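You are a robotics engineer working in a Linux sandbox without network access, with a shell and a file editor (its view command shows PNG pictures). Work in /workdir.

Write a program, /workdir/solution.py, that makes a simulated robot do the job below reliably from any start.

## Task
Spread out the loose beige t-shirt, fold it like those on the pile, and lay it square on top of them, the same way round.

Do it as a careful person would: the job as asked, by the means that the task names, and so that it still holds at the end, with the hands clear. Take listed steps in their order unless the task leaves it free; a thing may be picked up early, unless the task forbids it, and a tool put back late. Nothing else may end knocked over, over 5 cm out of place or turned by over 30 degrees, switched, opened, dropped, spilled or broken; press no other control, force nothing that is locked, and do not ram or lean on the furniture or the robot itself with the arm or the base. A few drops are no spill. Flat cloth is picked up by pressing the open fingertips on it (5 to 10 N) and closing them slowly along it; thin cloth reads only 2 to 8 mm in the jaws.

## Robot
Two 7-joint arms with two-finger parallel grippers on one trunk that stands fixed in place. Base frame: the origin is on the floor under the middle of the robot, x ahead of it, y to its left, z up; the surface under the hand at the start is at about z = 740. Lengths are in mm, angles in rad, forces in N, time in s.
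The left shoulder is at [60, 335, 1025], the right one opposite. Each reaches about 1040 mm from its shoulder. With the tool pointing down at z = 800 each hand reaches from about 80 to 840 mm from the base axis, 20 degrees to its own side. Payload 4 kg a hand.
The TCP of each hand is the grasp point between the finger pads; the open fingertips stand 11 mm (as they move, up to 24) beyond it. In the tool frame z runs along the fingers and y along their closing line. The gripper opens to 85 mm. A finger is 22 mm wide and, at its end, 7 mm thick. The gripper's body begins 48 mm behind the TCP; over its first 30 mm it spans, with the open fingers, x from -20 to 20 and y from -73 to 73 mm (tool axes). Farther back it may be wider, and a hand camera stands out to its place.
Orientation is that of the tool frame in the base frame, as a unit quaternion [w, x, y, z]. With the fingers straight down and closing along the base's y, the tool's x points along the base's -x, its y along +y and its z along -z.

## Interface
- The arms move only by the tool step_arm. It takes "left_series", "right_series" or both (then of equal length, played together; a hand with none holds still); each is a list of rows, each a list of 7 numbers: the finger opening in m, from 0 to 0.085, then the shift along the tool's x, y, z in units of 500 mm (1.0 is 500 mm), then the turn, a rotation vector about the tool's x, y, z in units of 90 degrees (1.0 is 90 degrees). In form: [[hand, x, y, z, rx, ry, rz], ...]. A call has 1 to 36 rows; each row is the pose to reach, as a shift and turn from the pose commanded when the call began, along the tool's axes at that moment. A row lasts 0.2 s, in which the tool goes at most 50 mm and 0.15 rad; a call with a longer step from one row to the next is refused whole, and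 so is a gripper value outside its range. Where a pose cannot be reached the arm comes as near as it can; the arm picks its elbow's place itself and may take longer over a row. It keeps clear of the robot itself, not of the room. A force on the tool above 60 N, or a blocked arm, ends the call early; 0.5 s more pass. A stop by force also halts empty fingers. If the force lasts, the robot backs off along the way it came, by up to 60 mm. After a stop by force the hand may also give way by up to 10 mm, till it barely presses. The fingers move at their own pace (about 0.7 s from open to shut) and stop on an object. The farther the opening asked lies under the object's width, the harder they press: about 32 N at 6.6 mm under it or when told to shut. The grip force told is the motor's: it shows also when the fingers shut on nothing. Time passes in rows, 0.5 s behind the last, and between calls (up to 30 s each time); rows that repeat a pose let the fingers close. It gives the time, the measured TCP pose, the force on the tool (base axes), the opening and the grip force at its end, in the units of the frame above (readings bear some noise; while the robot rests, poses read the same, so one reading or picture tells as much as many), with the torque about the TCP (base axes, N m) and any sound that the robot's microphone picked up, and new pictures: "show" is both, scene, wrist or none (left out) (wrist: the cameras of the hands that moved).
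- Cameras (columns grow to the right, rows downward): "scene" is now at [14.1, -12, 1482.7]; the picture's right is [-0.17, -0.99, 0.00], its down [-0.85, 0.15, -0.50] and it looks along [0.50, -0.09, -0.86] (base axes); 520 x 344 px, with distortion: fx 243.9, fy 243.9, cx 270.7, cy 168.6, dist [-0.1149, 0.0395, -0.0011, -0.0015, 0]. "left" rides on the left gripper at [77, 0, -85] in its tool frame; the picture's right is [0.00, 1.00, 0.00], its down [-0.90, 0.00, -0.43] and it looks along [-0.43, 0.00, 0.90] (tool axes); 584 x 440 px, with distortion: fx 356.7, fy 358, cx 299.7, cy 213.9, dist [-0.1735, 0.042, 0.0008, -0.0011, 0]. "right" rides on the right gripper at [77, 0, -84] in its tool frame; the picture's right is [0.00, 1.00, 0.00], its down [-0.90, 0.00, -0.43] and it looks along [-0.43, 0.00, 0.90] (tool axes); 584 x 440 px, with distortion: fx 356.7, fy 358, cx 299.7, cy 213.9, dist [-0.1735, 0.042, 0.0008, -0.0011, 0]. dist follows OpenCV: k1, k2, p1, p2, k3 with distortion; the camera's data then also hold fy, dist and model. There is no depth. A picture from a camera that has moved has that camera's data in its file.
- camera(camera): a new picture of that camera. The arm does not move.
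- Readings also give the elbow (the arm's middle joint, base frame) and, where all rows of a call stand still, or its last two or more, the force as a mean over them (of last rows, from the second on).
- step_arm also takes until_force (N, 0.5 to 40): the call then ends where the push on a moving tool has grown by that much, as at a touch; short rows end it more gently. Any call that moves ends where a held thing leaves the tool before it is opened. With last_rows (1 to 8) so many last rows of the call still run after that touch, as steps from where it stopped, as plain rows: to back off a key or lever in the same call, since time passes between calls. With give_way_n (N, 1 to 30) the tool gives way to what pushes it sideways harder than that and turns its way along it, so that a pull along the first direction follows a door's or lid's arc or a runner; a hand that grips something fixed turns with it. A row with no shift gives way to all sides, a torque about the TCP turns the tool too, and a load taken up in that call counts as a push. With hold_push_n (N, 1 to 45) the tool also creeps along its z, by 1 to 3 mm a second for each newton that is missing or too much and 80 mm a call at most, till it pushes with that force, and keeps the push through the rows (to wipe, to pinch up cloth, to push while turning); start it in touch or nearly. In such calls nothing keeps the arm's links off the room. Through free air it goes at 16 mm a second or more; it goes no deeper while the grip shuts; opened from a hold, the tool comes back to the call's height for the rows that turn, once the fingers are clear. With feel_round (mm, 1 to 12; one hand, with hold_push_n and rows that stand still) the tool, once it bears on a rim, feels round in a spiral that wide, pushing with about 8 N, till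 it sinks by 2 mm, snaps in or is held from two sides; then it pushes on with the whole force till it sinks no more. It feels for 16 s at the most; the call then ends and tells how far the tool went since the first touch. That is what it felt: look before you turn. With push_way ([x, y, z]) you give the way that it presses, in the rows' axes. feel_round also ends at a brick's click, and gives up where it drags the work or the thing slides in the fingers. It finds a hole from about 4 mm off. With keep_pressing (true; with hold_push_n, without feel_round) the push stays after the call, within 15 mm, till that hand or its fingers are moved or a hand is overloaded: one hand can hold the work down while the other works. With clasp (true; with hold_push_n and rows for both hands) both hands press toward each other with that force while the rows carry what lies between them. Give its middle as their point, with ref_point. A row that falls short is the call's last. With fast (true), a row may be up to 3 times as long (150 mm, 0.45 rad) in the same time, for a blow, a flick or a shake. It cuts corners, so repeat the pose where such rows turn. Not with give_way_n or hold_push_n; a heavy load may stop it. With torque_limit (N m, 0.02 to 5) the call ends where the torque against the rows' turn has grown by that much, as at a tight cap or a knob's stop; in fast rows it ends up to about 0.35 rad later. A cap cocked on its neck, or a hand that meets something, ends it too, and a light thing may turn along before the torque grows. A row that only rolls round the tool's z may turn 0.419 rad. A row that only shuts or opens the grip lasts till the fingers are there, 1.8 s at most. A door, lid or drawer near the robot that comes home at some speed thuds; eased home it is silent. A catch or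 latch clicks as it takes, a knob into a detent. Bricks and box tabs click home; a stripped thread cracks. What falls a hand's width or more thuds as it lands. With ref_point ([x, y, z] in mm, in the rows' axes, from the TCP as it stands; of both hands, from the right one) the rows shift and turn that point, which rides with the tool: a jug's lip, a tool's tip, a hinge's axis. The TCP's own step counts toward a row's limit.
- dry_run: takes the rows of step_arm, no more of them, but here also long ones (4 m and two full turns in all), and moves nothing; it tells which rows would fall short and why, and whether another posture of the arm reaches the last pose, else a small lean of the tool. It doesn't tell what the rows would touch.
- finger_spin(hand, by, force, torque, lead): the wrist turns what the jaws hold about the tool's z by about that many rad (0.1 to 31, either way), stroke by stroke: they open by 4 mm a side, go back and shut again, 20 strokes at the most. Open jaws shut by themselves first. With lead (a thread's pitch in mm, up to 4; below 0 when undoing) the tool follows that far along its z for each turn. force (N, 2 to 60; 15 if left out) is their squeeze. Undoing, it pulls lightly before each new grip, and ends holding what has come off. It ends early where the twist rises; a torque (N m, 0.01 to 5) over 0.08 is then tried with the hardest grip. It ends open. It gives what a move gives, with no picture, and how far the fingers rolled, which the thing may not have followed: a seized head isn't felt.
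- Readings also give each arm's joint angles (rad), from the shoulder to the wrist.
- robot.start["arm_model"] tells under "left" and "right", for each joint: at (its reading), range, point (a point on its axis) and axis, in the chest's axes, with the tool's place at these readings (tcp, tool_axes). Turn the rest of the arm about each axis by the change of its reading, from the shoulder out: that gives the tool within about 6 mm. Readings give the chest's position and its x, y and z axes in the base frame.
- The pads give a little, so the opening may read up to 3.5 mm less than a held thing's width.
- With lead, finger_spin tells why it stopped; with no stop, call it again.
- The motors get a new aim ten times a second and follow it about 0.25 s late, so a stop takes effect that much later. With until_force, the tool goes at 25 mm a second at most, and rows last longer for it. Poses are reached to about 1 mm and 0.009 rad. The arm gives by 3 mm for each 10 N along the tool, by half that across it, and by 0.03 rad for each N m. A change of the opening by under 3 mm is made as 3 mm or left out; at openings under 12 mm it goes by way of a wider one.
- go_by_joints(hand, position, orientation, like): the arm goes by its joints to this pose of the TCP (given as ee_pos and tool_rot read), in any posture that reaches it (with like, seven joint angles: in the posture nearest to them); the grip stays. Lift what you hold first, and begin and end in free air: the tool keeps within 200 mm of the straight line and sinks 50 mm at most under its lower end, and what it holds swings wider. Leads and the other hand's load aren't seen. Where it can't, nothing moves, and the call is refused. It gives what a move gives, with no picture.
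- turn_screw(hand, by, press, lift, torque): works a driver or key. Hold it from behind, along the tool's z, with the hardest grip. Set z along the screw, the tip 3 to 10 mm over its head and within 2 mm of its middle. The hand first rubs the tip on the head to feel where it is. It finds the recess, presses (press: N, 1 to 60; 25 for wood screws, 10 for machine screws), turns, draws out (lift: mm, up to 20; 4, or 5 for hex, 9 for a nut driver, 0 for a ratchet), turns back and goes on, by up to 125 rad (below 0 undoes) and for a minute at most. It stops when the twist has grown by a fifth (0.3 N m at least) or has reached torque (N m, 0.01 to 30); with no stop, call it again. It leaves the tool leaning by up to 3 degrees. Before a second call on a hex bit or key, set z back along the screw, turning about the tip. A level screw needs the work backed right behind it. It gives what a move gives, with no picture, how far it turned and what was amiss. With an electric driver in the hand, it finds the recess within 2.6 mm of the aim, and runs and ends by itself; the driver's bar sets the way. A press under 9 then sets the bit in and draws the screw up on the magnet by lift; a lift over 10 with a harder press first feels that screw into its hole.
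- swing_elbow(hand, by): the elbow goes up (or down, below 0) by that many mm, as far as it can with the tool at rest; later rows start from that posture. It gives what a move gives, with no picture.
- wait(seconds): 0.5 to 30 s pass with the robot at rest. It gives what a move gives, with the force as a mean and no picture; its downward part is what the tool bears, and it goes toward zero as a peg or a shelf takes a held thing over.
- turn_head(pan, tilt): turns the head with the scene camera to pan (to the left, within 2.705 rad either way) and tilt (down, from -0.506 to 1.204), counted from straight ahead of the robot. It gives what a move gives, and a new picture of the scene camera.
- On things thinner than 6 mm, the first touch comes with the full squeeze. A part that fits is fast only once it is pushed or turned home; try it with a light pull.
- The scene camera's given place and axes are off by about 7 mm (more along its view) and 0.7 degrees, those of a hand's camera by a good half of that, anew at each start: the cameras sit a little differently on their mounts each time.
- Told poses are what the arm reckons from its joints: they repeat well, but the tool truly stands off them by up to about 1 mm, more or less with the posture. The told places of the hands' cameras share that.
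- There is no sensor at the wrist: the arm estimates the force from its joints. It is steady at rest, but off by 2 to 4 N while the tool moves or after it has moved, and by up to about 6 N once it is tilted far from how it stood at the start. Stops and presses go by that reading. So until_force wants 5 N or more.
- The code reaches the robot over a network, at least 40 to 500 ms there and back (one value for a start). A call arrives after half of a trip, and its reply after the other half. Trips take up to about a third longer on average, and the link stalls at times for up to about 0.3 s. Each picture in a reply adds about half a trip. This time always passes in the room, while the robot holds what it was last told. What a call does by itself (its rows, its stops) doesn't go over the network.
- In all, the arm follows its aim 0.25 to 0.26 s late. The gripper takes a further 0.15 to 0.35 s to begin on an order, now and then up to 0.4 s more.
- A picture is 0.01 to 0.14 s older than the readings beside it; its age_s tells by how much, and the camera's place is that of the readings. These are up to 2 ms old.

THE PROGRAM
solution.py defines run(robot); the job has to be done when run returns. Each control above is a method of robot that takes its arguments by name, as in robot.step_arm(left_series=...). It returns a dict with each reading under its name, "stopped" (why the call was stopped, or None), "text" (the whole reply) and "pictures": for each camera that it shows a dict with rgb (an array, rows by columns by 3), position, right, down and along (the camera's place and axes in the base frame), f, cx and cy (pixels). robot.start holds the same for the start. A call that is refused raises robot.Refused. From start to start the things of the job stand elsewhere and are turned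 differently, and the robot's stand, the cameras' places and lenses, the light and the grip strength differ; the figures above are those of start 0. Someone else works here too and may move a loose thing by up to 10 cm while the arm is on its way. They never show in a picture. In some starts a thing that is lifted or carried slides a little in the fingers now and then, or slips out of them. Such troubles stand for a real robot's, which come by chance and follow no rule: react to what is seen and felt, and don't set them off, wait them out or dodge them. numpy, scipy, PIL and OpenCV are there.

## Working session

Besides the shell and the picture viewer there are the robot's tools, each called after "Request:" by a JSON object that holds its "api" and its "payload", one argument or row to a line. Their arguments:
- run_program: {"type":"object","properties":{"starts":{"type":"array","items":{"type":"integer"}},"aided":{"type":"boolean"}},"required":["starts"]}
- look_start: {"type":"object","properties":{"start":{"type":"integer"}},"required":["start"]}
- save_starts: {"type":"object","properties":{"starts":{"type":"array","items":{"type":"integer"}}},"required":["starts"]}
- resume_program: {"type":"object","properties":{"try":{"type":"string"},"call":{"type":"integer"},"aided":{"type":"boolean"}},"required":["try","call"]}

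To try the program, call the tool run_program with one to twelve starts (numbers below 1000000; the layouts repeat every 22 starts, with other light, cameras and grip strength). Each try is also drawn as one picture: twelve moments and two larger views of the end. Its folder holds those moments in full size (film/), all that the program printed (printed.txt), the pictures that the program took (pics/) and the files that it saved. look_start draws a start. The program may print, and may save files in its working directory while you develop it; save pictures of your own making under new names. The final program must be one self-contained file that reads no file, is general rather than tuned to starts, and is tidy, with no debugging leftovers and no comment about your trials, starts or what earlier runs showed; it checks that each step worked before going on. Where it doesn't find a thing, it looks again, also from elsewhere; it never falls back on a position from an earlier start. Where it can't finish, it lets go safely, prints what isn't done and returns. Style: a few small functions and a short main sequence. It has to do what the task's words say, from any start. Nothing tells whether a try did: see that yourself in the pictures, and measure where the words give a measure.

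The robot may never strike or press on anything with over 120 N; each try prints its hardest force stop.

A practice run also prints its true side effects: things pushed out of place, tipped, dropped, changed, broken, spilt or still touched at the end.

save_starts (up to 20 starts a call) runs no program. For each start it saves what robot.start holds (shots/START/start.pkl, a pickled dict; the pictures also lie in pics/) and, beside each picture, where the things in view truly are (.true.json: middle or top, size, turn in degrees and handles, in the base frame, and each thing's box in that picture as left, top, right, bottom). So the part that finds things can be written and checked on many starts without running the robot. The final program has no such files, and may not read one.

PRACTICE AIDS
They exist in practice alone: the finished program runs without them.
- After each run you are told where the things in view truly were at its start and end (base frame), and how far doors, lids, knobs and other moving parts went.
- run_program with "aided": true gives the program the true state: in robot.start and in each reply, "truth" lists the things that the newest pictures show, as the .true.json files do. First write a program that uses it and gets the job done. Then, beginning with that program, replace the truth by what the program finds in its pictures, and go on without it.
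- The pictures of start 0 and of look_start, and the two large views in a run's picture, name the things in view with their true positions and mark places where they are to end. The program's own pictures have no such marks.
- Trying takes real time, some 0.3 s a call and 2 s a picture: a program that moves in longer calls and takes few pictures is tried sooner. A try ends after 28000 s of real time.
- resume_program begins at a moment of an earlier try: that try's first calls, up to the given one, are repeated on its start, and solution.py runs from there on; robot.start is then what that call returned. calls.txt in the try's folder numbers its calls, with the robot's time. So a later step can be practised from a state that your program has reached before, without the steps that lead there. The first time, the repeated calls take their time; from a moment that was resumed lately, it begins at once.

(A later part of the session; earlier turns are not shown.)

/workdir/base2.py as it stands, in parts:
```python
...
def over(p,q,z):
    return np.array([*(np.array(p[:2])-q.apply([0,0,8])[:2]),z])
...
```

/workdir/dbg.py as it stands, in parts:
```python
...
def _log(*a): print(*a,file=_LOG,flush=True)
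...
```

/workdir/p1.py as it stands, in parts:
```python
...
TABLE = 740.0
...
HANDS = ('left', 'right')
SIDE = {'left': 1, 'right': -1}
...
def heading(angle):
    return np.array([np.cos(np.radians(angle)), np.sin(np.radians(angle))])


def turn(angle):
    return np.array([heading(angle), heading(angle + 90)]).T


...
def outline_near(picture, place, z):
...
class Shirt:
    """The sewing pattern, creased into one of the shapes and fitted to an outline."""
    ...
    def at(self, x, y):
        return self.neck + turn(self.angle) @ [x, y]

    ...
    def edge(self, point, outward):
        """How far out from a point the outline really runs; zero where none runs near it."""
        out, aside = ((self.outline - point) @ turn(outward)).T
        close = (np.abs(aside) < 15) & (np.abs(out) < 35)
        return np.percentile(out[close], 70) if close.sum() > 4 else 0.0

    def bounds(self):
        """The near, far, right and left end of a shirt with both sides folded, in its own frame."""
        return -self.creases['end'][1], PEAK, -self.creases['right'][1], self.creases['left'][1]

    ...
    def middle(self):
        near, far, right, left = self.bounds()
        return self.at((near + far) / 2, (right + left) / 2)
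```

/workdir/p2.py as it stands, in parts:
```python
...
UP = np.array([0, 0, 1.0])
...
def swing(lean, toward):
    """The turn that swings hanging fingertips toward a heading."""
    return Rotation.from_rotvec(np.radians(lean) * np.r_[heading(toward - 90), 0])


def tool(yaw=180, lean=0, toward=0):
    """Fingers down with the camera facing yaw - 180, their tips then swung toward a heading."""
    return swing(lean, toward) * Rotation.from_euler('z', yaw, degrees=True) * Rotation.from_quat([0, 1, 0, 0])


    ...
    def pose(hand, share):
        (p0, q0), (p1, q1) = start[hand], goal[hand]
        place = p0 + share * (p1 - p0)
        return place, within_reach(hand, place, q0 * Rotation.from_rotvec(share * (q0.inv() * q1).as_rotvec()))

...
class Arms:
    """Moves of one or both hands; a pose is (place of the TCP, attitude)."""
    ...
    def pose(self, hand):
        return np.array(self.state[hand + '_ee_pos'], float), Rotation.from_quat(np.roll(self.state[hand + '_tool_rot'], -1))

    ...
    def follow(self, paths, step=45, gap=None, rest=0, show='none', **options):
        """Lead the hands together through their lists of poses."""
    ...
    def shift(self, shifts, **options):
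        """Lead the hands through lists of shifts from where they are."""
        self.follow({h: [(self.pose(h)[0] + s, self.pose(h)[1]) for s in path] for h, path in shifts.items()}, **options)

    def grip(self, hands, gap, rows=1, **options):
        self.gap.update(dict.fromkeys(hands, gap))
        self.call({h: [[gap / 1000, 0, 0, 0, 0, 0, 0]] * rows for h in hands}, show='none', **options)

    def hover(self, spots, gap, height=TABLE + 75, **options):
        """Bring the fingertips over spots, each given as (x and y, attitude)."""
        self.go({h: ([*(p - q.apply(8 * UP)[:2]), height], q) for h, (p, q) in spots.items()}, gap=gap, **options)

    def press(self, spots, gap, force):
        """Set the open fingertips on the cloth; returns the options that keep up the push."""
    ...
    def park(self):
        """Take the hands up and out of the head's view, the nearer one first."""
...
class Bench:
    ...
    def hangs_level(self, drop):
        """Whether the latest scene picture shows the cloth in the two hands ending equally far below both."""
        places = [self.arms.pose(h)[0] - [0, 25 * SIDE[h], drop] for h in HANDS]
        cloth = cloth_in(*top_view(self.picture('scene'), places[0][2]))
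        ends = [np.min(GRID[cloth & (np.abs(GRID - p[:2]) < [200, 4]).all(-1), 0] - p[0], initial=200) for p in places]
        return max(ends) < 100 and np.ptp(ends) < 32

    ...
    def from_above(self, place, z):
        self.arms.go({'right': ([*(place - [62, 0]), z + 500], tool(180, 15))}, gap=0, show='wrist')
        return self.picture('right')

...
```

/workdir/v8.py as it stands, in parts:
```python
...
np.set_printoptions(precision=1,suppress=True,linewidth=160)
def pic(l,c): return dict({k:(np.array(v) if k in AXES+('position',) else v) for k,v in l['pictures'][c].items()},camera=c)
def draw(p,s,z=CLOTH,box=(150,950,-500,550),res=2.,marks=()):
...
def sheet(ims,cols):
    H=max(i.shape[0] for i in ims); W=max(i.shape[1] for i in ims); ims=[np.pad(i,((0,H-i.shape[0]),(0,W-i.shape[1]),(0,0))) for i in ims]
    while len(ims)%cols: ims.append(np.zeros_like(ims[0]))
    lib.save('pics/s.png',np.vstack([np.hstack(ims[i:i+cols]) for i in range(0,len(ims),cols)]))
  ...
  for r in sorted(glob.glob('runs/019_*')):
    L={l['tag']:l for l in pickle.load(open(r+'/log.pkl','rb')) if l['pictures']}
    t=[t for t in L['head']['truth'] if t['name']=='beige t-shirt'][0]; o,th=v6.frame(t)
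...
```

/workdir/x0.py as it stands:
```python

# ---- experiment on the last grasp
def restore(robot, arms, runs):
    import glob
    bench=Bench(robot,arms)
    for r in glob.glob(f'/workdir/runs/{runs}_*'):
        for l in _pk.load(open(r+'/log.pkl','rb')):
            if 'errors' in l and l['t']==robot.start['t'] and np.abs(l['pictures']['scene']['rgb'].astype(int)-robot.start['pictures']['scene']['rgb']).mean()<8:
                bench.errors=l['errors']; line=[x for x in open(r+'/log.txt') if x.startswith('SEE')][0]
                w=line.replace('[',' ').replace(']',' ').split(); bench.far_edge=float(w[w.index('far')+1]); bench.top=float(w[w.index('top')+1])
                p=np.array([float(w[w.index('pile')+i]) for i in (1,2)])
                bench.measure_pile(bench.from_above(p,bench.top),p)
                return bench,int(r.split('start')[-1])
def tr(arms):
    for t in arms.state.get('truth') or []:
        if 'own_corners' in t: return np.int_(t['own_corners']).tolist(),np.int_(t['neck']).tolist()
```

View /workdir/pics/s.png

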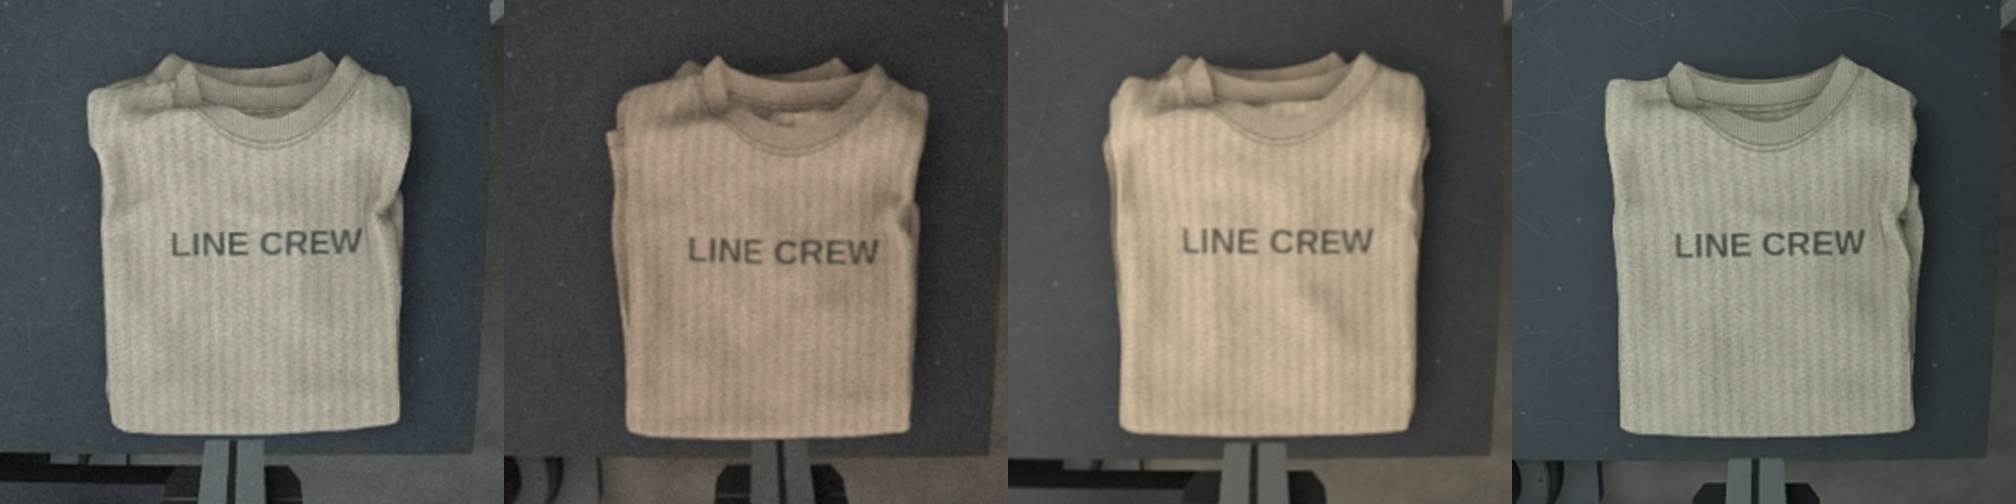

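View /workdir/runs/027_start61/film.png

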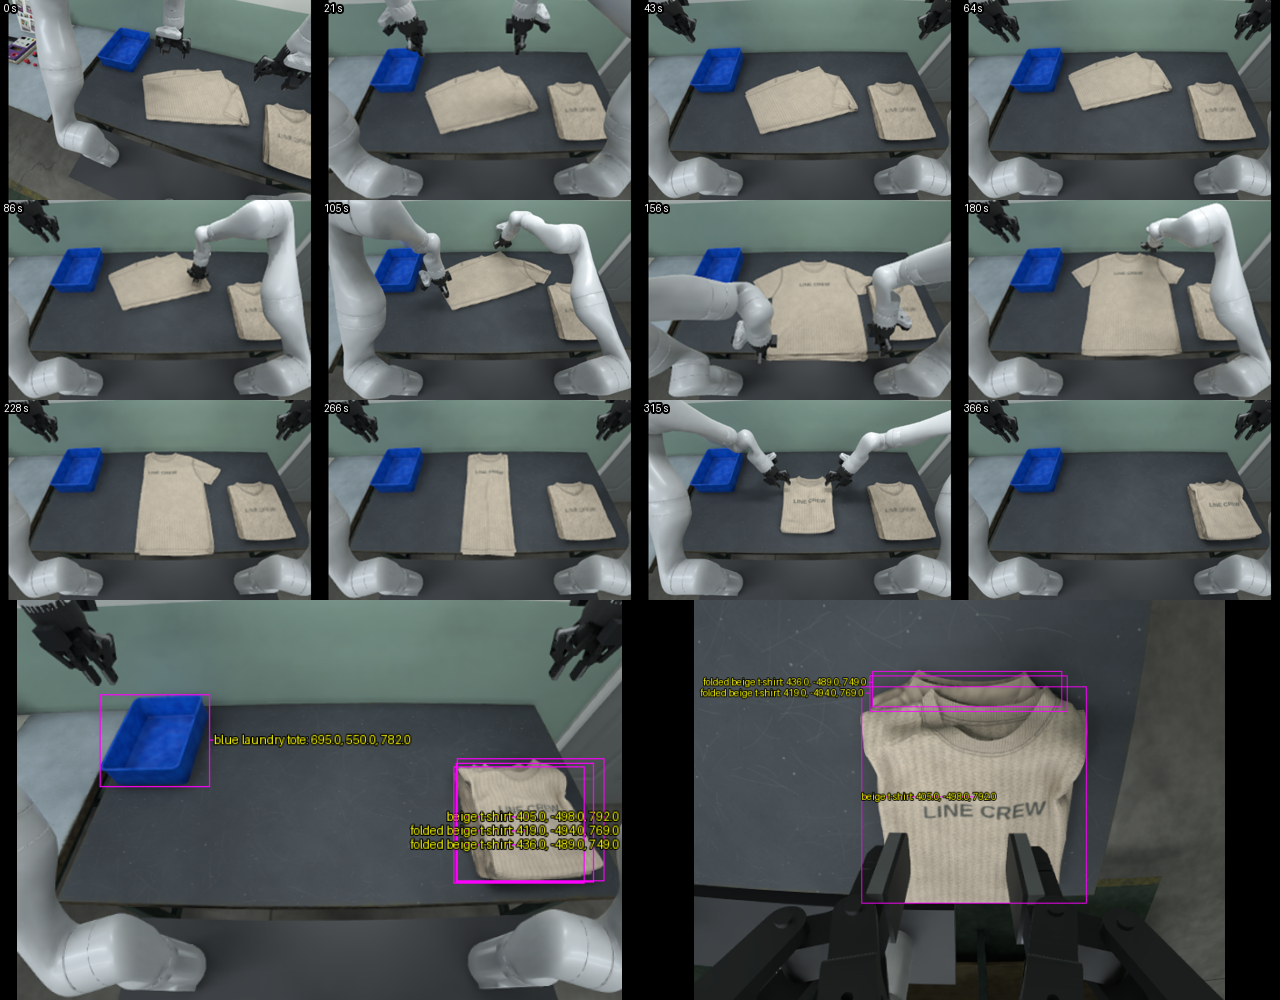

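```bash
cd /workdir && for f in e9 e10 e12 e13; do echo "== $f"; cat $f.py | cut -c1-220; done; sed -n 45,71p e11.py | cut -c1-220; ls -d runs/01[3-8]* runs/02[3-6]* | tr '\n' ' '
```

```text
== e9
def run(robot):
    a=Arms(robot)
    try:
        t=thing(robot.start); k=layout(robot); pile=PILES[k]; xe=pile[0]-229; yc=pile[1]+530
        pv,lv=k%2,(k//2)%4
        print('VARIANT',pv,lv,file=LOG)
        ready(a); a.head(0,1.0)
        o,th=frame(t); F=lambda p:o+rot2(th)@np.array(p,float)
        pts={'left':[(-27,143),(-53,195)][pv],'right':[(-30,-146),(-36,-156)][pv]}; dy={'left':22,'right':-12}
        T={h:(F(pts[h]),ori(180+th+dy[h])) for h in HANDS}
        a.hover(T,0.04)
        for h in HANDS: a.grip([h],[0],tag='pinch',**press(a,{h:T[h]},.04,7,z=771,rows=4))
        c=(a.pos('left')+a.pos('right'))/2
        def both(x,y,z,yw,lean,toe=0):
            return {h:(np.array([*(np.array([x,y])+rot2(yw)@(np.array(pts[h])*[1,.97]+[30,0])),z]),ori(180+yw+dy[h]-s*toe,lean,yw-s*toe)) for h,s in(('left',1),('right',-1))}
        def follow(L,**kw):
            B=[both(*l) for l in L]; return a.path({h:[b[h] for b in B] for h in HANDS},**kw)
        c=F((-30,0))
        follow([(c[0]-15,c[1],850,th,5)],show='both',tag='lift')
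        follow([(470,(c[1]+yc)/2,1100,th/2,35,15),(350,yc,1380,0,60,35),(xe+30,yc,1470,0,75,40)],show='scene',tag='hang',hold=3)
        if lv==0: follow([(xe+40,yc,1390,0,70,40),(xe+350,yc,1050,0,50,20),(xe+650,yc,778,0,38,0)],tag='lay')
        if lv==1: follow([(xe-20,yc,1380,0,70,45),(xe+200,yc,1000,0,50,30),(xe+450,yc,830,0,40,10),(xe+650,yc,778,0,38,0)],tag='lay')
        if lv==2: follow([(xe+40,yc,1390,0,70,40),(xe+350,yc,1050,0,50,20),(xe+650,yc,800,0,38,0)],tag='lay',fast=True,step=140,turn=.4,hold=2); follow([(xe+650,yc,778,0,38,0)])
        if lv==3: follow([(xe+40,yc,1390,0,70,40),(xe+400,yc,1050,0,50,20),(xe+660,yc,940,0,50,0),(xe+600,yc,778,0,38,0),(xe+650,yc,778,0,38,0)],tag='lay')
        a.grip(HANDS,[0.04])
        park(a); a.cam()
    finally: a.dump()
== e10
def run(robot):
    a=Arms(robot)
    try:
        pile=PILES[1]; xe=pile[0]-229; yc=30
        t=thing(a.cam()); o=np.array(t['neck'][:2]); th=0; F=lambda p:o+rot2(th)@np.array(p,float)
        goal=np.array([xe+665,yc+20])
        drag(a,{'left':(-60,170),'right':(-60,-170)},o,th,goal); park(a)
        t=thing(a.cam()); o=np.array(t['neck'][:2])
        for s,far,near in((1,'left','right'),(-1,'right','left')):
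            P={far:F((-40,143*s)),near:F((-590,143*s))}; Q={far:ori(180,35,0),near:ori(180)}
            a.go({near:([*P[near],900],Q[near])},tag='near')
            a.hover({h:(P[h],Q[h]) for h in HANDS},.05)
            for h in HANDS: a.grip([h],[0],tag='pinch',**press(a,{h:(P[h],Q[h])},.05,7,z=771,rows=4))
            S={h:a.pos(h) for h in HANDS}; H={far:235,near:140}
            def wp(u,v): return {h:(S[h]+[0,-s*H[h]*u,H[h]*v],None) for h in HANDS}
            a.path({h:[wp(.15,.25)[h],wp(1,1)[h]] for h in HANDS},step=35,tag='peel',show='scene',hold=2)
            a.path({h:[wp(1,.85)[h],wp(0,.03)[h]] for h in HANDS},step=30,tag='lay',show='scene')
            a.grip(HANDS,[.025])
            a.by({h:[0,0,90] for h in HANDS},tag='up'); park(a,[near]); park(a,[far]); a.cam()
    finally: a.dump()
== e12
DRY=False
def run(robot):
    a=Arms(robot); a.dry=DRY; up=30*DRY
    try:
        t=thing(robot.start); pile=np.array([419.,-494]); xe=pile[0]-229
        o=np.array(t['neck'][:2])+[0,-12]; th=0.5; F=lambda p:o+rot2(th)@np.array(p,float)
        c=F((-350,0)); T={h:(c+rot2(th)@[0,103*SIDE[h]],ori(180+90*SIDE[h]+th)) for h in HANDS}
        hover(a,T,.05); pinch(a,T)
        S={h:a.pos(h) for h in HANDS}; Q={h:a.rot(h) for h in HANDS}
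        wp=lambda h,dx,z,w:(S[h]+[dx,w*SIDE[h],z],Q[h])
        back=xe+110-c[0]
        a.path({h:[wp(h,30,55,5),wp(h,250,240,8),wp(h,240,205,8),wp(h,30,160,8),wp(h,back+90,100,8),wp(h,back,10,8)] for h in HANDS},step=35,tag='back')
        a.grip(HANDS,[.03]); a.by({h:[0,0,90] for h in HANDS},tag='up'); park(a); t=thing(a.cam(tag='half'))
        xf=xe+98; xp=min(c[0] for c in t['own_corners'][:2])-18; yc=-17
        T={h:(np.array([xp,yc+135*SIDE[h]]),ori(180,30,0)) for h in HANDS}
        hover(a,T,.056,show='wrist'); pinch(a,T,.056)
        S={h:a.pos(h) for h in HANDS}; Q={h:a.rot(h) for h in HANDS}; L=xp-xf
        wp=lambda h,x,y,z:(np.array([x,y+S[h][1]-yc,z]),Q[h])
        a.path({h:[wp(h,xp-15,yc,810),wp(h,xp-L*.6,yc,760+L*.85),wp(h,xp-L*.7,yc,850+L)] for h in HANDS},tag='lift',step=30,show='both')
        x0=pile[0]-186
        a.path({h:[wp(h,x0+20,pile[1],850+L)] for h in HANDS},tag='carry',step=30,hold=4,show='scene')
        a.path({h:[wp(h,x0+20,pile[1],790+L),wp(h,x0+L*.5,pile[1],790+L*.7),wp(h,x0+L-15,pile[1],865)] for h in HANDS},tag='lay',step=25,show='both')
        a.path({h:[wp(h,x0+L,pile[1],815)] for h in HANDS},tag='lay',step=25,show='both')
        a.grip(HANDS,[.035]); a.by({h:[0,0,100] for h in HANDS},tag='up'); park(a,['left']); park(a,['right']); a.cam(tag='end')
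        a.go({'right':([pile[0]+130,pile[1],1190],ori(180))},tag='look',show='wrist')
    except RuntimeError as e: log('ABORT',e)
    finally: a.dump()
== e13
def run(robot):
    a=Arms(robot)
    try:
        t=thing(robot.start); k=layout(robot); pile=np.array(PILES[k],float); c=np.array(t['centre'][:2])
        for h in HANDS: a.joints(h,[560,480*SIDE[h],1120],ori(180),[0,0.6,0,1.4,0,1.1,0])
        a.head(0,1.0)
        a.go({'right':([pile[0]+60,pile[1],1200],ori(180))},gap=0,tag='pile',show='wrist')
        a.go({h:([c[0]+130,c[1]+40+190*SIDE[h],1080],ori(180)) for h in HANDS},gap=0,tag='A',show='wrist')
        a.go({h:([c[0]-40,c[1]+40+190*SIDE[h],1080],ori(180)) for h in HANDS},gap=0,tag='C',show='wrist')
        a.go({h:([c[0],c[1]+40+190*SIDE[h],1080],ori(180+90*SIDE[h])) for h in HANDS},gap=0,tag='B',show='wrist')
    except RuntimeError as e: log('ABORT',e)
    finally: a.dump()
        park(a); t=thing(a.cam(tag='unfolded'))
        def flat(t):
            C=np.array(t['own_corners'])[:,:2]; nk=np.array(t['neck'][:2]); return nk,az(nk-(C[0]+C[1])/2)
        o,th=flat(t) if not DRY else (goal,0); goal=np.array([xe+668,yc])
        if t['lies_open']<.8 and not DRY: return
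        drag(a,{'left':(-60,170),'right':(-60,-170)},o,th,goal); park(a)
        t=thing(a.cam(tag='spread')); o,th=flat(t) if not DRY else (goal,0); log('frame',o-goal,th)
        for far,near in(HANDS,HANDS[::-1]):
            s=SIDE[far]; P={far:F((-45,134*s)),near:F((-615,134*s))}; T={h:(P[h],level(h,P[h],180+th,35*(h==far))) for h in HANDS}
            a.go({near:([*P[near],900],T[near][1])},tag='near'); hover(a,T,.05); pinch(a,T)
            S={h:a.pos(h) for h in HANDS}; Q={h:a.rot(h) for h in HANDS}; H={far:230,near:135}
            wp=lambda h,u,v:(S[h]+[*(dirv(th+90)*-s*H[h]*u),H[h]*v],Q[h])
            a.path({h:[wp(h,.15,.25),wp(h,1,1),wp(h,1,.85),wp(h,0,.03)] for h in HANDS},step=32,tag='fold')
            a.grip(HANDS,[.025]); a.by({h:[0,0,90] for h in HANDS},tag='up'); park(a,[near]); park(a,[far]); t=thing(a.cam(tag='folded'))
        if not DRY: o=np.array(t['neck'][:2])
        T={'left':(F((-348,112)),ori(90+th,40,-90+th)),'right':(F((-348,-105)),ori(90+th))}
        hover(a,T,.05); pinch(a,{'left':T['left']}); pinch(a,{'right':T['right']})
        S={h:a.pos(h) for h in HANDS}; Q={h:a.rot(h) for h in HANDS}; c=F((-348,0)); off={h:np.array([*(rot2(-th)@(S[h][:2]-c)),0]) for h in HANDS}
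        wp=lambda h,x,y,z:(np.array([x,y,z])+off[h],Q[h])
        a.path({h:[wp(h,c[0]+30,c[1],850),wp(h,c[0]+100,c[1],1200)] for h in HANDS},tag='lift',step=35,show='scene')
        x0=pile[0]-186+5
        a.path({h:[wp(h,x0+330,pile[1]+150,1200),wp(h,x0+372,pile[1],1175)] for h in HANDS},tag='carry',step=30,hold=4,show='scene')
        a.path({h:[wp(h,x0+365,pile[1],1160),wp(h,x0,pile[1],812+up)] for h in HANDS},tag='lay',step=25)
        a.grip(HANDS,[.025]); a.by({h:[0,0,100] for h in HANDS},tag='up'); park(a,['left']); park(a,['right']); a.cam(tag='end')
        a.go({'right':([pile[0]-120,pile[1],1130],ori(180))},tag='look',show='wrist')
    except RuntimeError as e: log('ABORT',e)
    finally: a.dump()
runs/013_start0 runs/013_start1 runs/013_start2 runs/013_start3 runs/013_start4 runs/013_start5 runs/013_start6 runs/013_start7 runs/014_start1 runs/015_start0 runs/015_start11 runs/015_start2 runs/015_start9 runs/016_start0 runs/016_start1 runs/016_start10 runs/016_start11 runs/016_start2 runs/016_start3 runs/016_start4 runs/016_start5 runs/016_start6 runs/016_start7 runs/016_start8 runs/016_start9 runs/017_start5 runs/018_start5 runs/023_start24 runs/024_start31 runs/025_start24 runs/026_start31 
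```

```bash
cd /workdir && cat > v18.py <<'E'
from v8 import *
ims=[]
for r in sorted(glob.glob('runs/016_*')):
    L=[l for l in pickle.load(open(r+'/log.pkl','rb')) if l['pictures']]
    got=[]
    for tag,cam,box in (('folded','scene',(40,240,170,370)),('carry','scene',(20,270,270,520)),('look','right',(0,330,110,480))):
        c=[l for l in L if l['tag']==tag and cam in l['pictures']]
        if c:
            a,b,cc,d=box; im=cv2.resize(c[-1]['pictures'][cam]['rgb'][a:b,cc:d],(250,250)); cv2.putText(im,r[-2:],(5,20),0,.6,(255,0,0),2); got.append(im)
    if len(got)==3: ims+=got
sheet(ims,9)
E
python v18.py
```

```text
(no output)
```

View /workdir/pics/s.png

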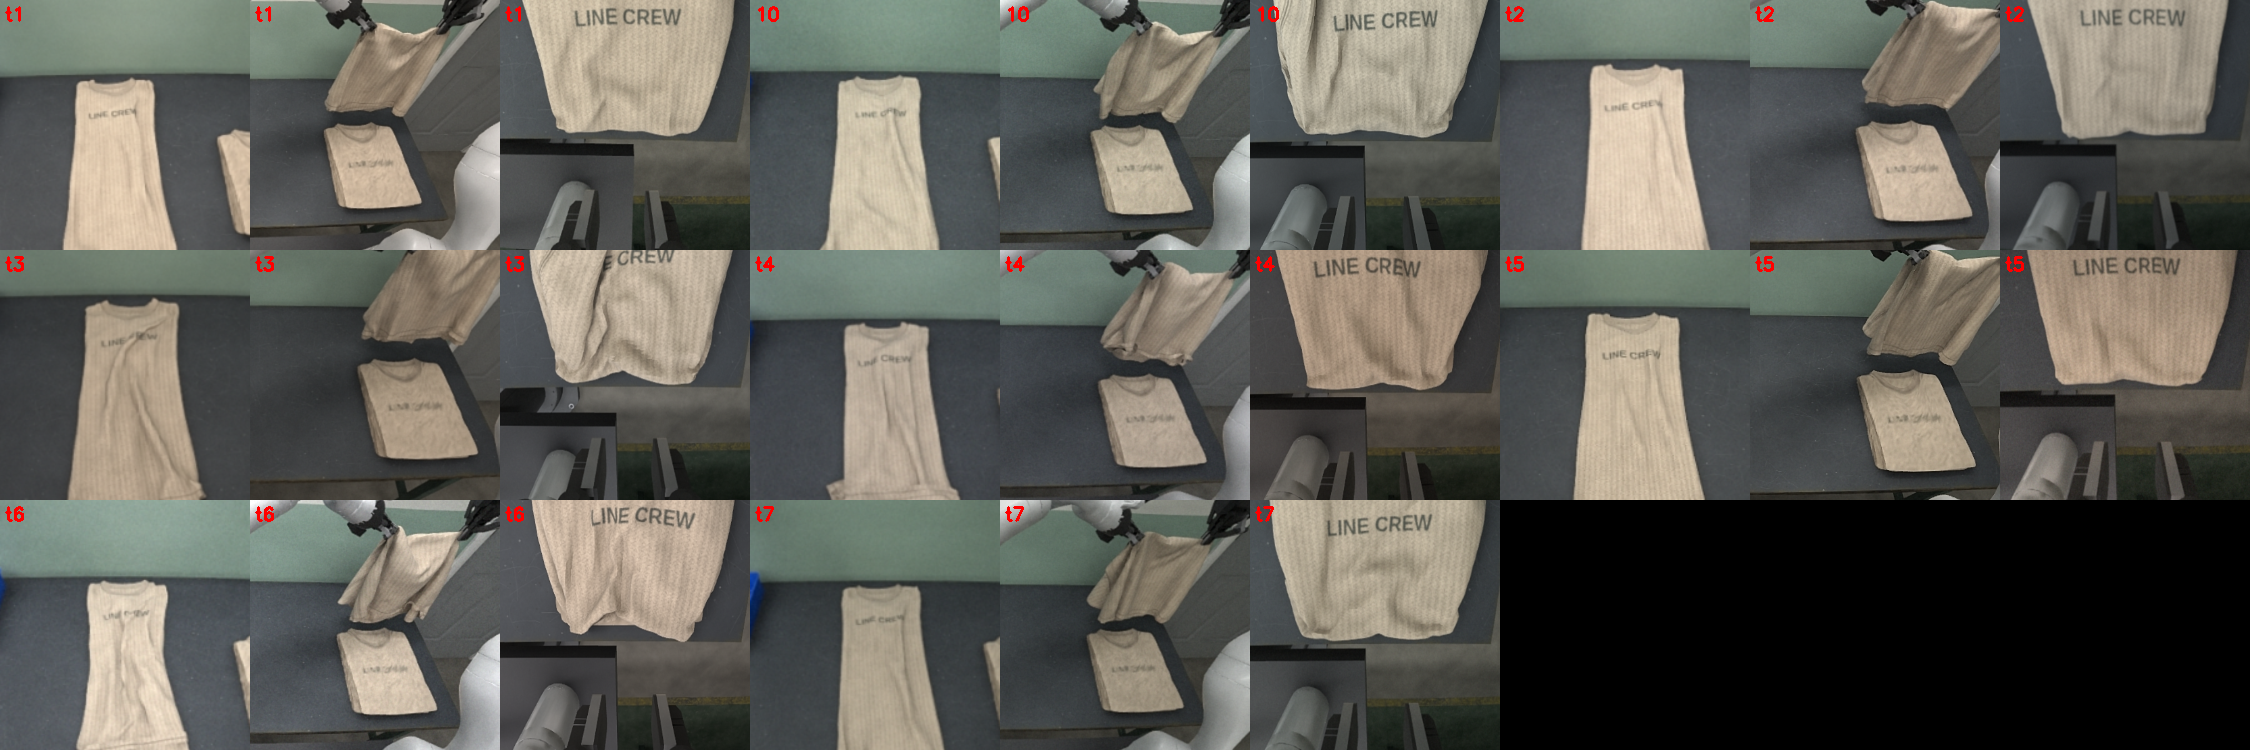

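```bash
cd /workdir && grep -n "SEE" -B1 runs/027_start69/log.txt | cut -c1-80 | sed -n 14,24p; sed -n '88,91p;103,107p' runs/027_start69/calls.txt | cut -c1-120; cat chk.py mock.py ed.py
cat > x3.py <<'E'
P=dict(roll=25,gap=50,out=12,slide=22,wide=8,tip=38,behind=90,back=5)
def lay_on_pile(arms, bench, shirt):
    place, pile, top = shirt.middle(), bench.pile, bench.top
    shirt = Shirt(outline_near(bench.from_above(place, TABLE + 20), place, TABLE + 12), 'folded')
    near, _, right, left = shirt.bounds()
    hang = -near - P['behind']; roll=P['roll']; gap=P['gap']
    spots = {}
    for hand, y in (('left', left), ('right', right)):
        spot, outward = shirt.at(near + hang, y), shirt.angle + 90 * SIDE[hand]
        spots[hand] = (spot + (shirt.edge(spot, outward) + P['out'] - gap/2*np.cos(np.radians(roll))) * heading(outward), tool(180 + shirt.angle, roll, outward + 180))
    _log('spots',{h:s[0] for h,s in spots.items()})
    arms.hover(spots, gap)
    push=arms.press(spots, gap, 6)
    arms.shift({h:[[*(-P['slide']*heading(shirt.angle+90*SIDE[h])),0]] for h in HANDS},step=8,show='wrist',**push)
    arms.grip(HANDS,28,rows=4,**push)
    arms.grip(HANDS,0,**push)
    own = {h: (arms.pose(h)[0][:2] - shirt.middle()) @ turn(shirt.angle) + [0, P['wide'] * SIDE[h]] for h in HANDS}
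    def carry(over, stations, **options):
        arms.follow({h: [([*(over.middle() + turn(over.angle) @ (own[h] - [back, 0])), z],
                          swing(tip, over.angle) * tool(180 + over.angle, roll, over.angle - 90 * SIDE[h]))
                         for back, z, tip in stations] for h in HANDS}, step=28, **options)
    T=P['tip']; B=P['back']
    lift = [(15, TABLE + 70, 10), (0.6 * hang, TABLE + 20 + 0.85 * hang, 30), (0.7 * hang, top + 100 + hang, T)]
    carry(shirt, lift, show='both')
    if not bench.hangs_level(hang): _log('NOT LEVEL')
    carry(pile, [(hang - 12, top + 100 + hang, T), (hang - 12, top + 22 + hang, T),
                 (0.5 * hang + 4, top + 22 + 0.7 * hang, T), (B+13, top + 97, T), (B, top + 47, T)],show='both')
    arms.grip(HANDS, 30)
    arms.shift({h: [arms.pose(h)[1].apply(-50 * UP) + 20 * UP] for h in HANDS})
def _main(robot):
    arms=Arms(robot); bench,k=restore(robot,arms,'027'); _log('START',k,_tm.ctime(),P)
    lay_on_pile(arms,bench,bench.shirt()); arms.park(); bench.from_above(bench.pile.middle(), bench.top + 20); _PICS[-1]['tag']='end'; _log(tr(arms))
E
cat p1.py p2.py dbg.py x0.py x3.py > solution.py
```

```text
71:SEE flat 7.6 [905.2  -8.3] -0.3 {'end': 675} far 946.0 top 764.0 pile [ 470.1
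--
84-[80] shirt.cloth_patches t=211.2 real=2 l:[560, 480, 1121] F[0, 0, 0] g25.6 J
85:SEE left folded 3.9 [903.9  20.6] -1.7 {'left': 121, 'end': 669} far 946.0 to
--
98-[93] shirt.cloth_patches t=254.8 real=1 l:[560, 480, 1120] F[0, 1, 0] g25.0 J
99:SEE strip 5.0 [906.5 -18.9] -1.9 {'left': 141, 'right': 121, 'end': 672} far 
--
111-[105] shirt.cloth_patches t=291.9 real=2 l:[560, 480, 1120] F[-1, 1, -1] g30
112:SEE folded 3.5 [692.9  -7.9] -2.2 {'left': 145, 'right': 133, 'end': 351} fa
--
88 241.5 s step_arm
89 246.7 s step_arm
90 248.6 s go_by_joints
91 252.4 s step_arm
103 289.0 s step_arm
104 290.5 s go_by_joints
105 291.9 s turn_head
106 295.4 s step_arm
107 299.7 s step_arm
# dry check of an experiment with the mock robot
import re,sys,pickle,numpy as np
src=open('/workdir/mock.py').read().replace("import solution; solution.run(Robot())","")
exec(src)
import solution
r,n=sys.argv[1],int(sys.argv[2]); l=[l for l in ld(r) if l['n']==n][0]; SEQ[:]=[l['pictures']['scene']]
rb=Robot(); rb.i=0; rb.t=l['t']; rb.p={'left':np.array([560,480,1120.]),'right':np.array([560,-480,1120.])}; rb.q={h:solution.tool() for h in rb.p}; rb.start=rb.o(['scene']); solution.run(rb)
print(''.join(x for x in open('/tmp/m/log.txt') if x[0]!='[' )[-1500:])
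# kinematic stand-in: checks row limits and python errors; draws its pictures from logged scene pictures
import pickle,sys,os,numpy as np,cv2
from scipy.spatial.transform import Rotation as R
import lib
ld=lambda r:[l for l in pickle.load(open(f'/workdir/runs/{r}/log.pkl','rb')) if l['pictures']]
A=ld('016_start5'); B=ld('018_start5'); sc=lambda L,t,i=0:[l for l in L if l['tag']==t and 'scene' in l['pictures']][i]['pictures']['scene']
SEQ=[sc(A,'head')]*3+[sc(A,'dragged'),sc(A,'sleeve'),sc(A,'unfolded'),sc(A,'spread'),sc(A,'folded'),sc(A,'folded',1),sc(B,'half'),sc(B,'end')]
W=[l for l in A if 'right' in l['pictures']][0]['pictures']['right']
class Robot:
    class Refused(Exception): pass
    def __init__(s):
        s.p={'left':np.array([524,146,994.]),'right':np.array([464,-282,1026.])}; s.q={h:R.from_quat([0,1,0,0]) for h in s.p}; s.g={h:85 for h in s.p}; s.i=-1; s.t=0; s.start=s.o([])
    def wrist(s,h):
        q=s.q[h]; P=dict(W,position=s.p[h]+q.apply([77,0,-85]),right=q.apply([0,1,0]),down=q.apply([-.903,0,-.43]),along=q.apply([-.43,0,.903]),dist=[0]*5)
        v,u=np.mgrid[:440,:584]; d=((u-P['cx'])/P['f'])[...,None]*P['right']+((v-P['cy'])/P['fy'])[...,None]*P['down']+P['along']
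        z=768 if s.p[h][1]<-300 else 746; X=P['position']+d*((z-P['position'][2])/np.minimum(d[...,2:],-.01)); S=SEQ[s.i]; a,b=lib.project(S,X)
        return dict(P,rgb=cv2.remap(S['rgb'],a.astype('f4'),b.astype('f4'),cv2.INTER_LINEAR))
    def o(s,cams):
        o={'t':round(s.t,1),'text':'','stopped':None,'pictures':{c:SEQ[s.i] if c=='scene' else s.wrist(c) for c in cams}}
        for h in s.p: o|={h+'_ee_pos':s.p[h].tolist(),h+'_tool_rot':np.roll(s.q[h].as_quat(),1).tolist(),h+'_force':[0,0,0],h+'_finger_gap':s.g[h]}
        return o
    def step_arm(s,show='none',**kw):
        import json; json.dumps(kw); H=[h for h in s.p if h+'_series' in kw]; assert len({len(kw[h+'_series']) for h in H})==1
        for h in H:
            rows=np.array(kw[h+'_series'],float); assert 1<=len(rows)<=36 and (rows[:,0]>=0).all() and (rows[:,0]<=.085).all()
            X=np.vstack([[0,0,0],rows[:,1:4]*500]); Q=R.from_rotvec(np.vstack([[0,0,0],rows[:,4:]*np.pi/2]))
            assert np.linalg.norm(np.diff(X,axis=0),axis=1).max()<=50 and (Q[:-1].inv()*Q[1:]).magnitude().max()<=.15,('long row',h)
            s.p[h]=s.p[h]+s.q[h].apply(X[-1]); s.q[h]=s.q[h]*Q[-1]; s.g[h]=rows[-1,0]*1000 or (4 if 'hold_push_n' in kw or s.g[h]==4 else 0)
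        s.t+=.2*len(rows)+.6
        return s.o({'none':[],'scene':['scene'],'wrist':H,'both':['scene']+H}[show])
    def go_by_joints(s,hand,position,orientation,like): s.p[hand]=np.array(position); s.q[hand]=R.from_quat(np.roll(orientation,-1)); return s.o([])
    def turn_head(s,pan,tilt): s.i=min(s.i+1,len(SEQ)-1); return s.o(['scene'])
    def camera(s,camera): return {'pictures':s.o([camera])['pictures']}
os.makedirs('/tmp/m',exist_ok=True); os.chdir('/tmp/m'); sys.path.insert(0,'/workdir')
import solution; solution.run(Robot())
class F:
    def __init__(s,n): s.n=n; s.s=open(n).read()
    def rep(s,a,b):
        assert s.s.count(a)==1,(s.s.count(a),a); s.s=s.s.replace(a,b); open(s.n,'w').write(s.s)
    def between(s,a,b,new): i=s.s.index(a); s.rep(s.s[i:s.s.index(b,i)],new)
```

```bash
cd /workdir && python chk.py 027_start69 105 2>&1 | tail -8
```

```text
START 69 Thu Dec 24 20:11:26 2026 {'roll': 25, 'gap': 50, 'out': 12, 'slide': 22, 'wide': 8, 'tip': 38, 'behind': 90, 'back': 5}
SEE folded 3.5 [692.9  -7.9] -2.2 {'left': 145, 'right': 133, 'end': 351} far 946.0 top 764.0 pile [ 470.4 -498.4] [362.3 302.8] 0.1
spots {'left': array([602.4, 133.5]), 'right': array([ 595.9, -129.6])}
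None
```

Request:
{"api": "resume_program", "payload": {
  "try": "027_start69",
  "call": 105
}}

```text
start 69: the program ran to its end; ended at 359 s after 20 calls; force stops 0; side effects: none; picture: runs/028_start69/film.png
truly, at the start (base frame, mm): beige t-shirt middle [502.0, 20.0, 745.0], its own corners (two of the hem, then the upper outer ends) [[522.0, 354.0, 748.0], [747.0, -88.0, 742.0], [465.0, -143.0, 752.0], [567.0, 342.0, 741.0]], the middle of its top edge [691.0, -23.0, 742.0], 54% lying open; folded beige t-shirt middle [469.0, -494.0, 769.0], turned -89.0 degrees; folded beige t-shirt middle [486.0, -489.0, 749.0], turned -91.0 degrees
truly, at the end (base frame, mm): beige t-shirt middle [472.0, -490.0, 792.0], its own corners (two of the hem, then the upper outer ends) [[596.0, -414.0, 788.0], [602.0, -543.0, 784.0], [563.0, -413.0, 797.0], [549.0, -543.0, 789.0]], the middle of its top edge [638.0, -490.0, 781.0], 27% lying open; blue laundry tote middle [745.0, 550.0, 782.0], turned 0.0 degrees
```

```bash
cd /workdir && cat > v19.py <<'E'
import sys
from v8 import *
ims=[]
for r in sys.argv[1:]:
    r=glob.glob(f'runs/{r}*')[0]
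    L=pickle.load(open(r+'/log.pkl','rb'))
    for l in L[2:]:
        for cam in ('scene','left','right'):
            if cam in l['pictures'] and not(cam=='scene' and 'carry' not in l['tag']):
                im=l['pictures'][cam]['rgb']; im=cv2.resize(im,(496,374),interpolation=cv2.INTER_AREA) if cam!='scene' else cv2.resize(im[0:290,135:520],(496,374))
                cv2.putText(im,f"{l['n']} {l['tag'][-14:]} {cam}",(5,20),0,.6,(255,0,0),2); ims.append(im)
sheet(ims,4)
E
python v19.py 028; grep -v "^SEE" runs/028_start69/log.txt | sed 's/J\[[^]]*\]//g' | head -18
```

```text
[1] restore.from_above t=294.1 real=2 l:[560, 480, 1120] F[0, 1, 0] g30.4  r:[407, -492, 1264] F[0, 0, -2] g0.0  
START 69 Thu Dec 24 20:26:16 2026 {'roll': 25, 'gap': 50, 'out': 12, 'slide': 22, 'wide': 8, 'tip': 38, 'behind': 90, 'back': 5}
[2] shirt.cloth_patches.park t=296.5 real=2 l:[560, 480, 1120] F[0, 1, 0] g30.4  r:[561, -479, 1120] F[1, 0, 1] g0.0  
[3] shirt.cloth_patches.park.unfurl t=297.5 real=1 l:[560, 480, 1120] F[0, 1, 0] g30.4  r:[560, -480, 1121] F[0, 0, 0] g0.0  
[4] shirt.cloth_patches t=298.9 real=1 l:[560, 480, 1120] F[0, 1, 0] g30.4  r:[560, -480, 1120] F[0, 0, 0] g0.0  
[5] lay_on_pile.from_above t=303.7 real=4 l:[560, 480, 1120] F[0, 0, 0] g30.4  r:[468, 4, 1260] F[-1, 0, -1] g0.0  
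spots {'left': array([605. , 133.6]), 'right': array([ 595.6, -127.5])}
[6] lay_on_pile.hover t=307.9 real=2 l:[606, 139, 814] F[1, -1, -1] g50.6  r:[595, -130, 815] F[-1, -1, 0] g49.9  
[7] lay_on_pile.press.hover t=310.5 real=10 l:[605, 135, 780] F[0, -1, 0] g50.6  r:[595, -131, 779] F[0, 0, 0] g49.9  
[8] lay_on_pile.press.grip t=312.1 real=11 l:[605, 131, 772] F[0, 1, 3] g50.9  r:[596, -128, 772] F[0, 0, 1] g49.9  
[9] lay_on_pile.shift t=313.6 real=12 l:[603, 109, 772] F[0, 1, 2] g50.6  r:[596, -107, 772] F[0, -3, 3] g50.6  
[10] lay_on_pile.grip t=317.2 real=33 l:[604, 108, 769] F[-2, 2, 6] g25.9  r:[596, -104, 770] F[-3, -2, 6] g26.9  
[11] lay_on_pile.grip t=320.0 real=36 l:[605, 104, 770] F[0, -3, 7] g10.2  r:[597, -99, 771] F[0, 3, 8] g10.9  
[12] lay_on_pile.carry t=324.1 real=57 l:[425, 116, 1113] F[1, -6, -2] g9.9  r:[419, -98, 1115] F[-2, 5, -3] g9.9  
[13] lay_on_pile.carry t=336.3 real=134 l:[538, -382, 817] F[-2, -6, 6] g9.9  r:[543, -599, 816] F[-1, 5, 4] g9.9  
[14] lay_on_pile.grip t=339.4 real=25 l:[536, -385, 818] F[1, -1, -1] g30.1  r:[543, -597, 817] F[0, 1, -1] g30.1  
[15] lay_on_pile.shift t=341.4 real=9 l:[514, -356, 863] F[1, -2, -2] g30.1  r:[515, -624, 869] F[0, 1, -1] g30.1  
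[16] park t=347.6 real=3 l:[558, 480, 1119] F[0, 0, 0] g30.1  r:[515, -624, 869] F[0, 0, -2] g30.1  
```

View /workdir/pics/s.png

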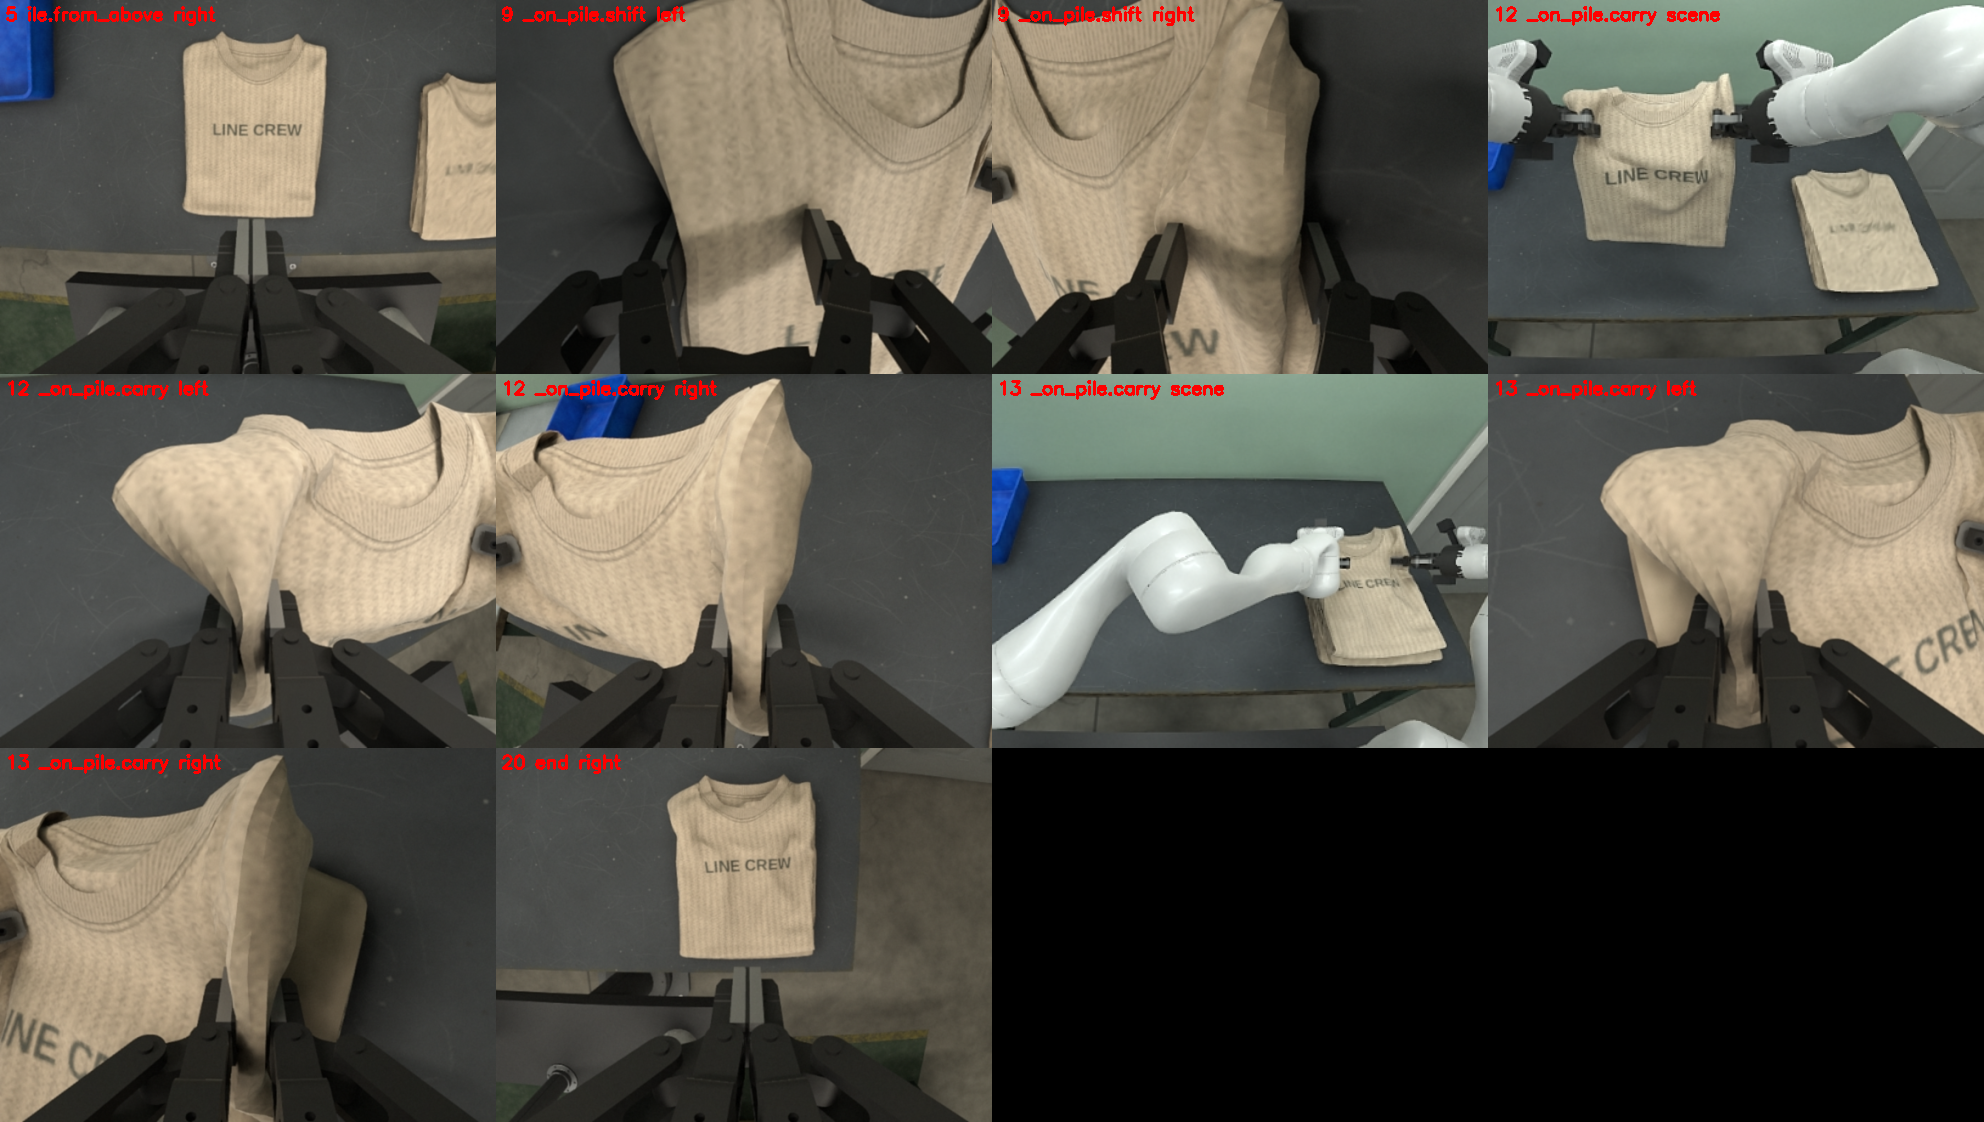

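```bash
cd /workdir && python tg.py 28 "restore.from_above:right:0,end:right:0" p-230,230,-200,200 0.75 2
```

```text
(no output)
```

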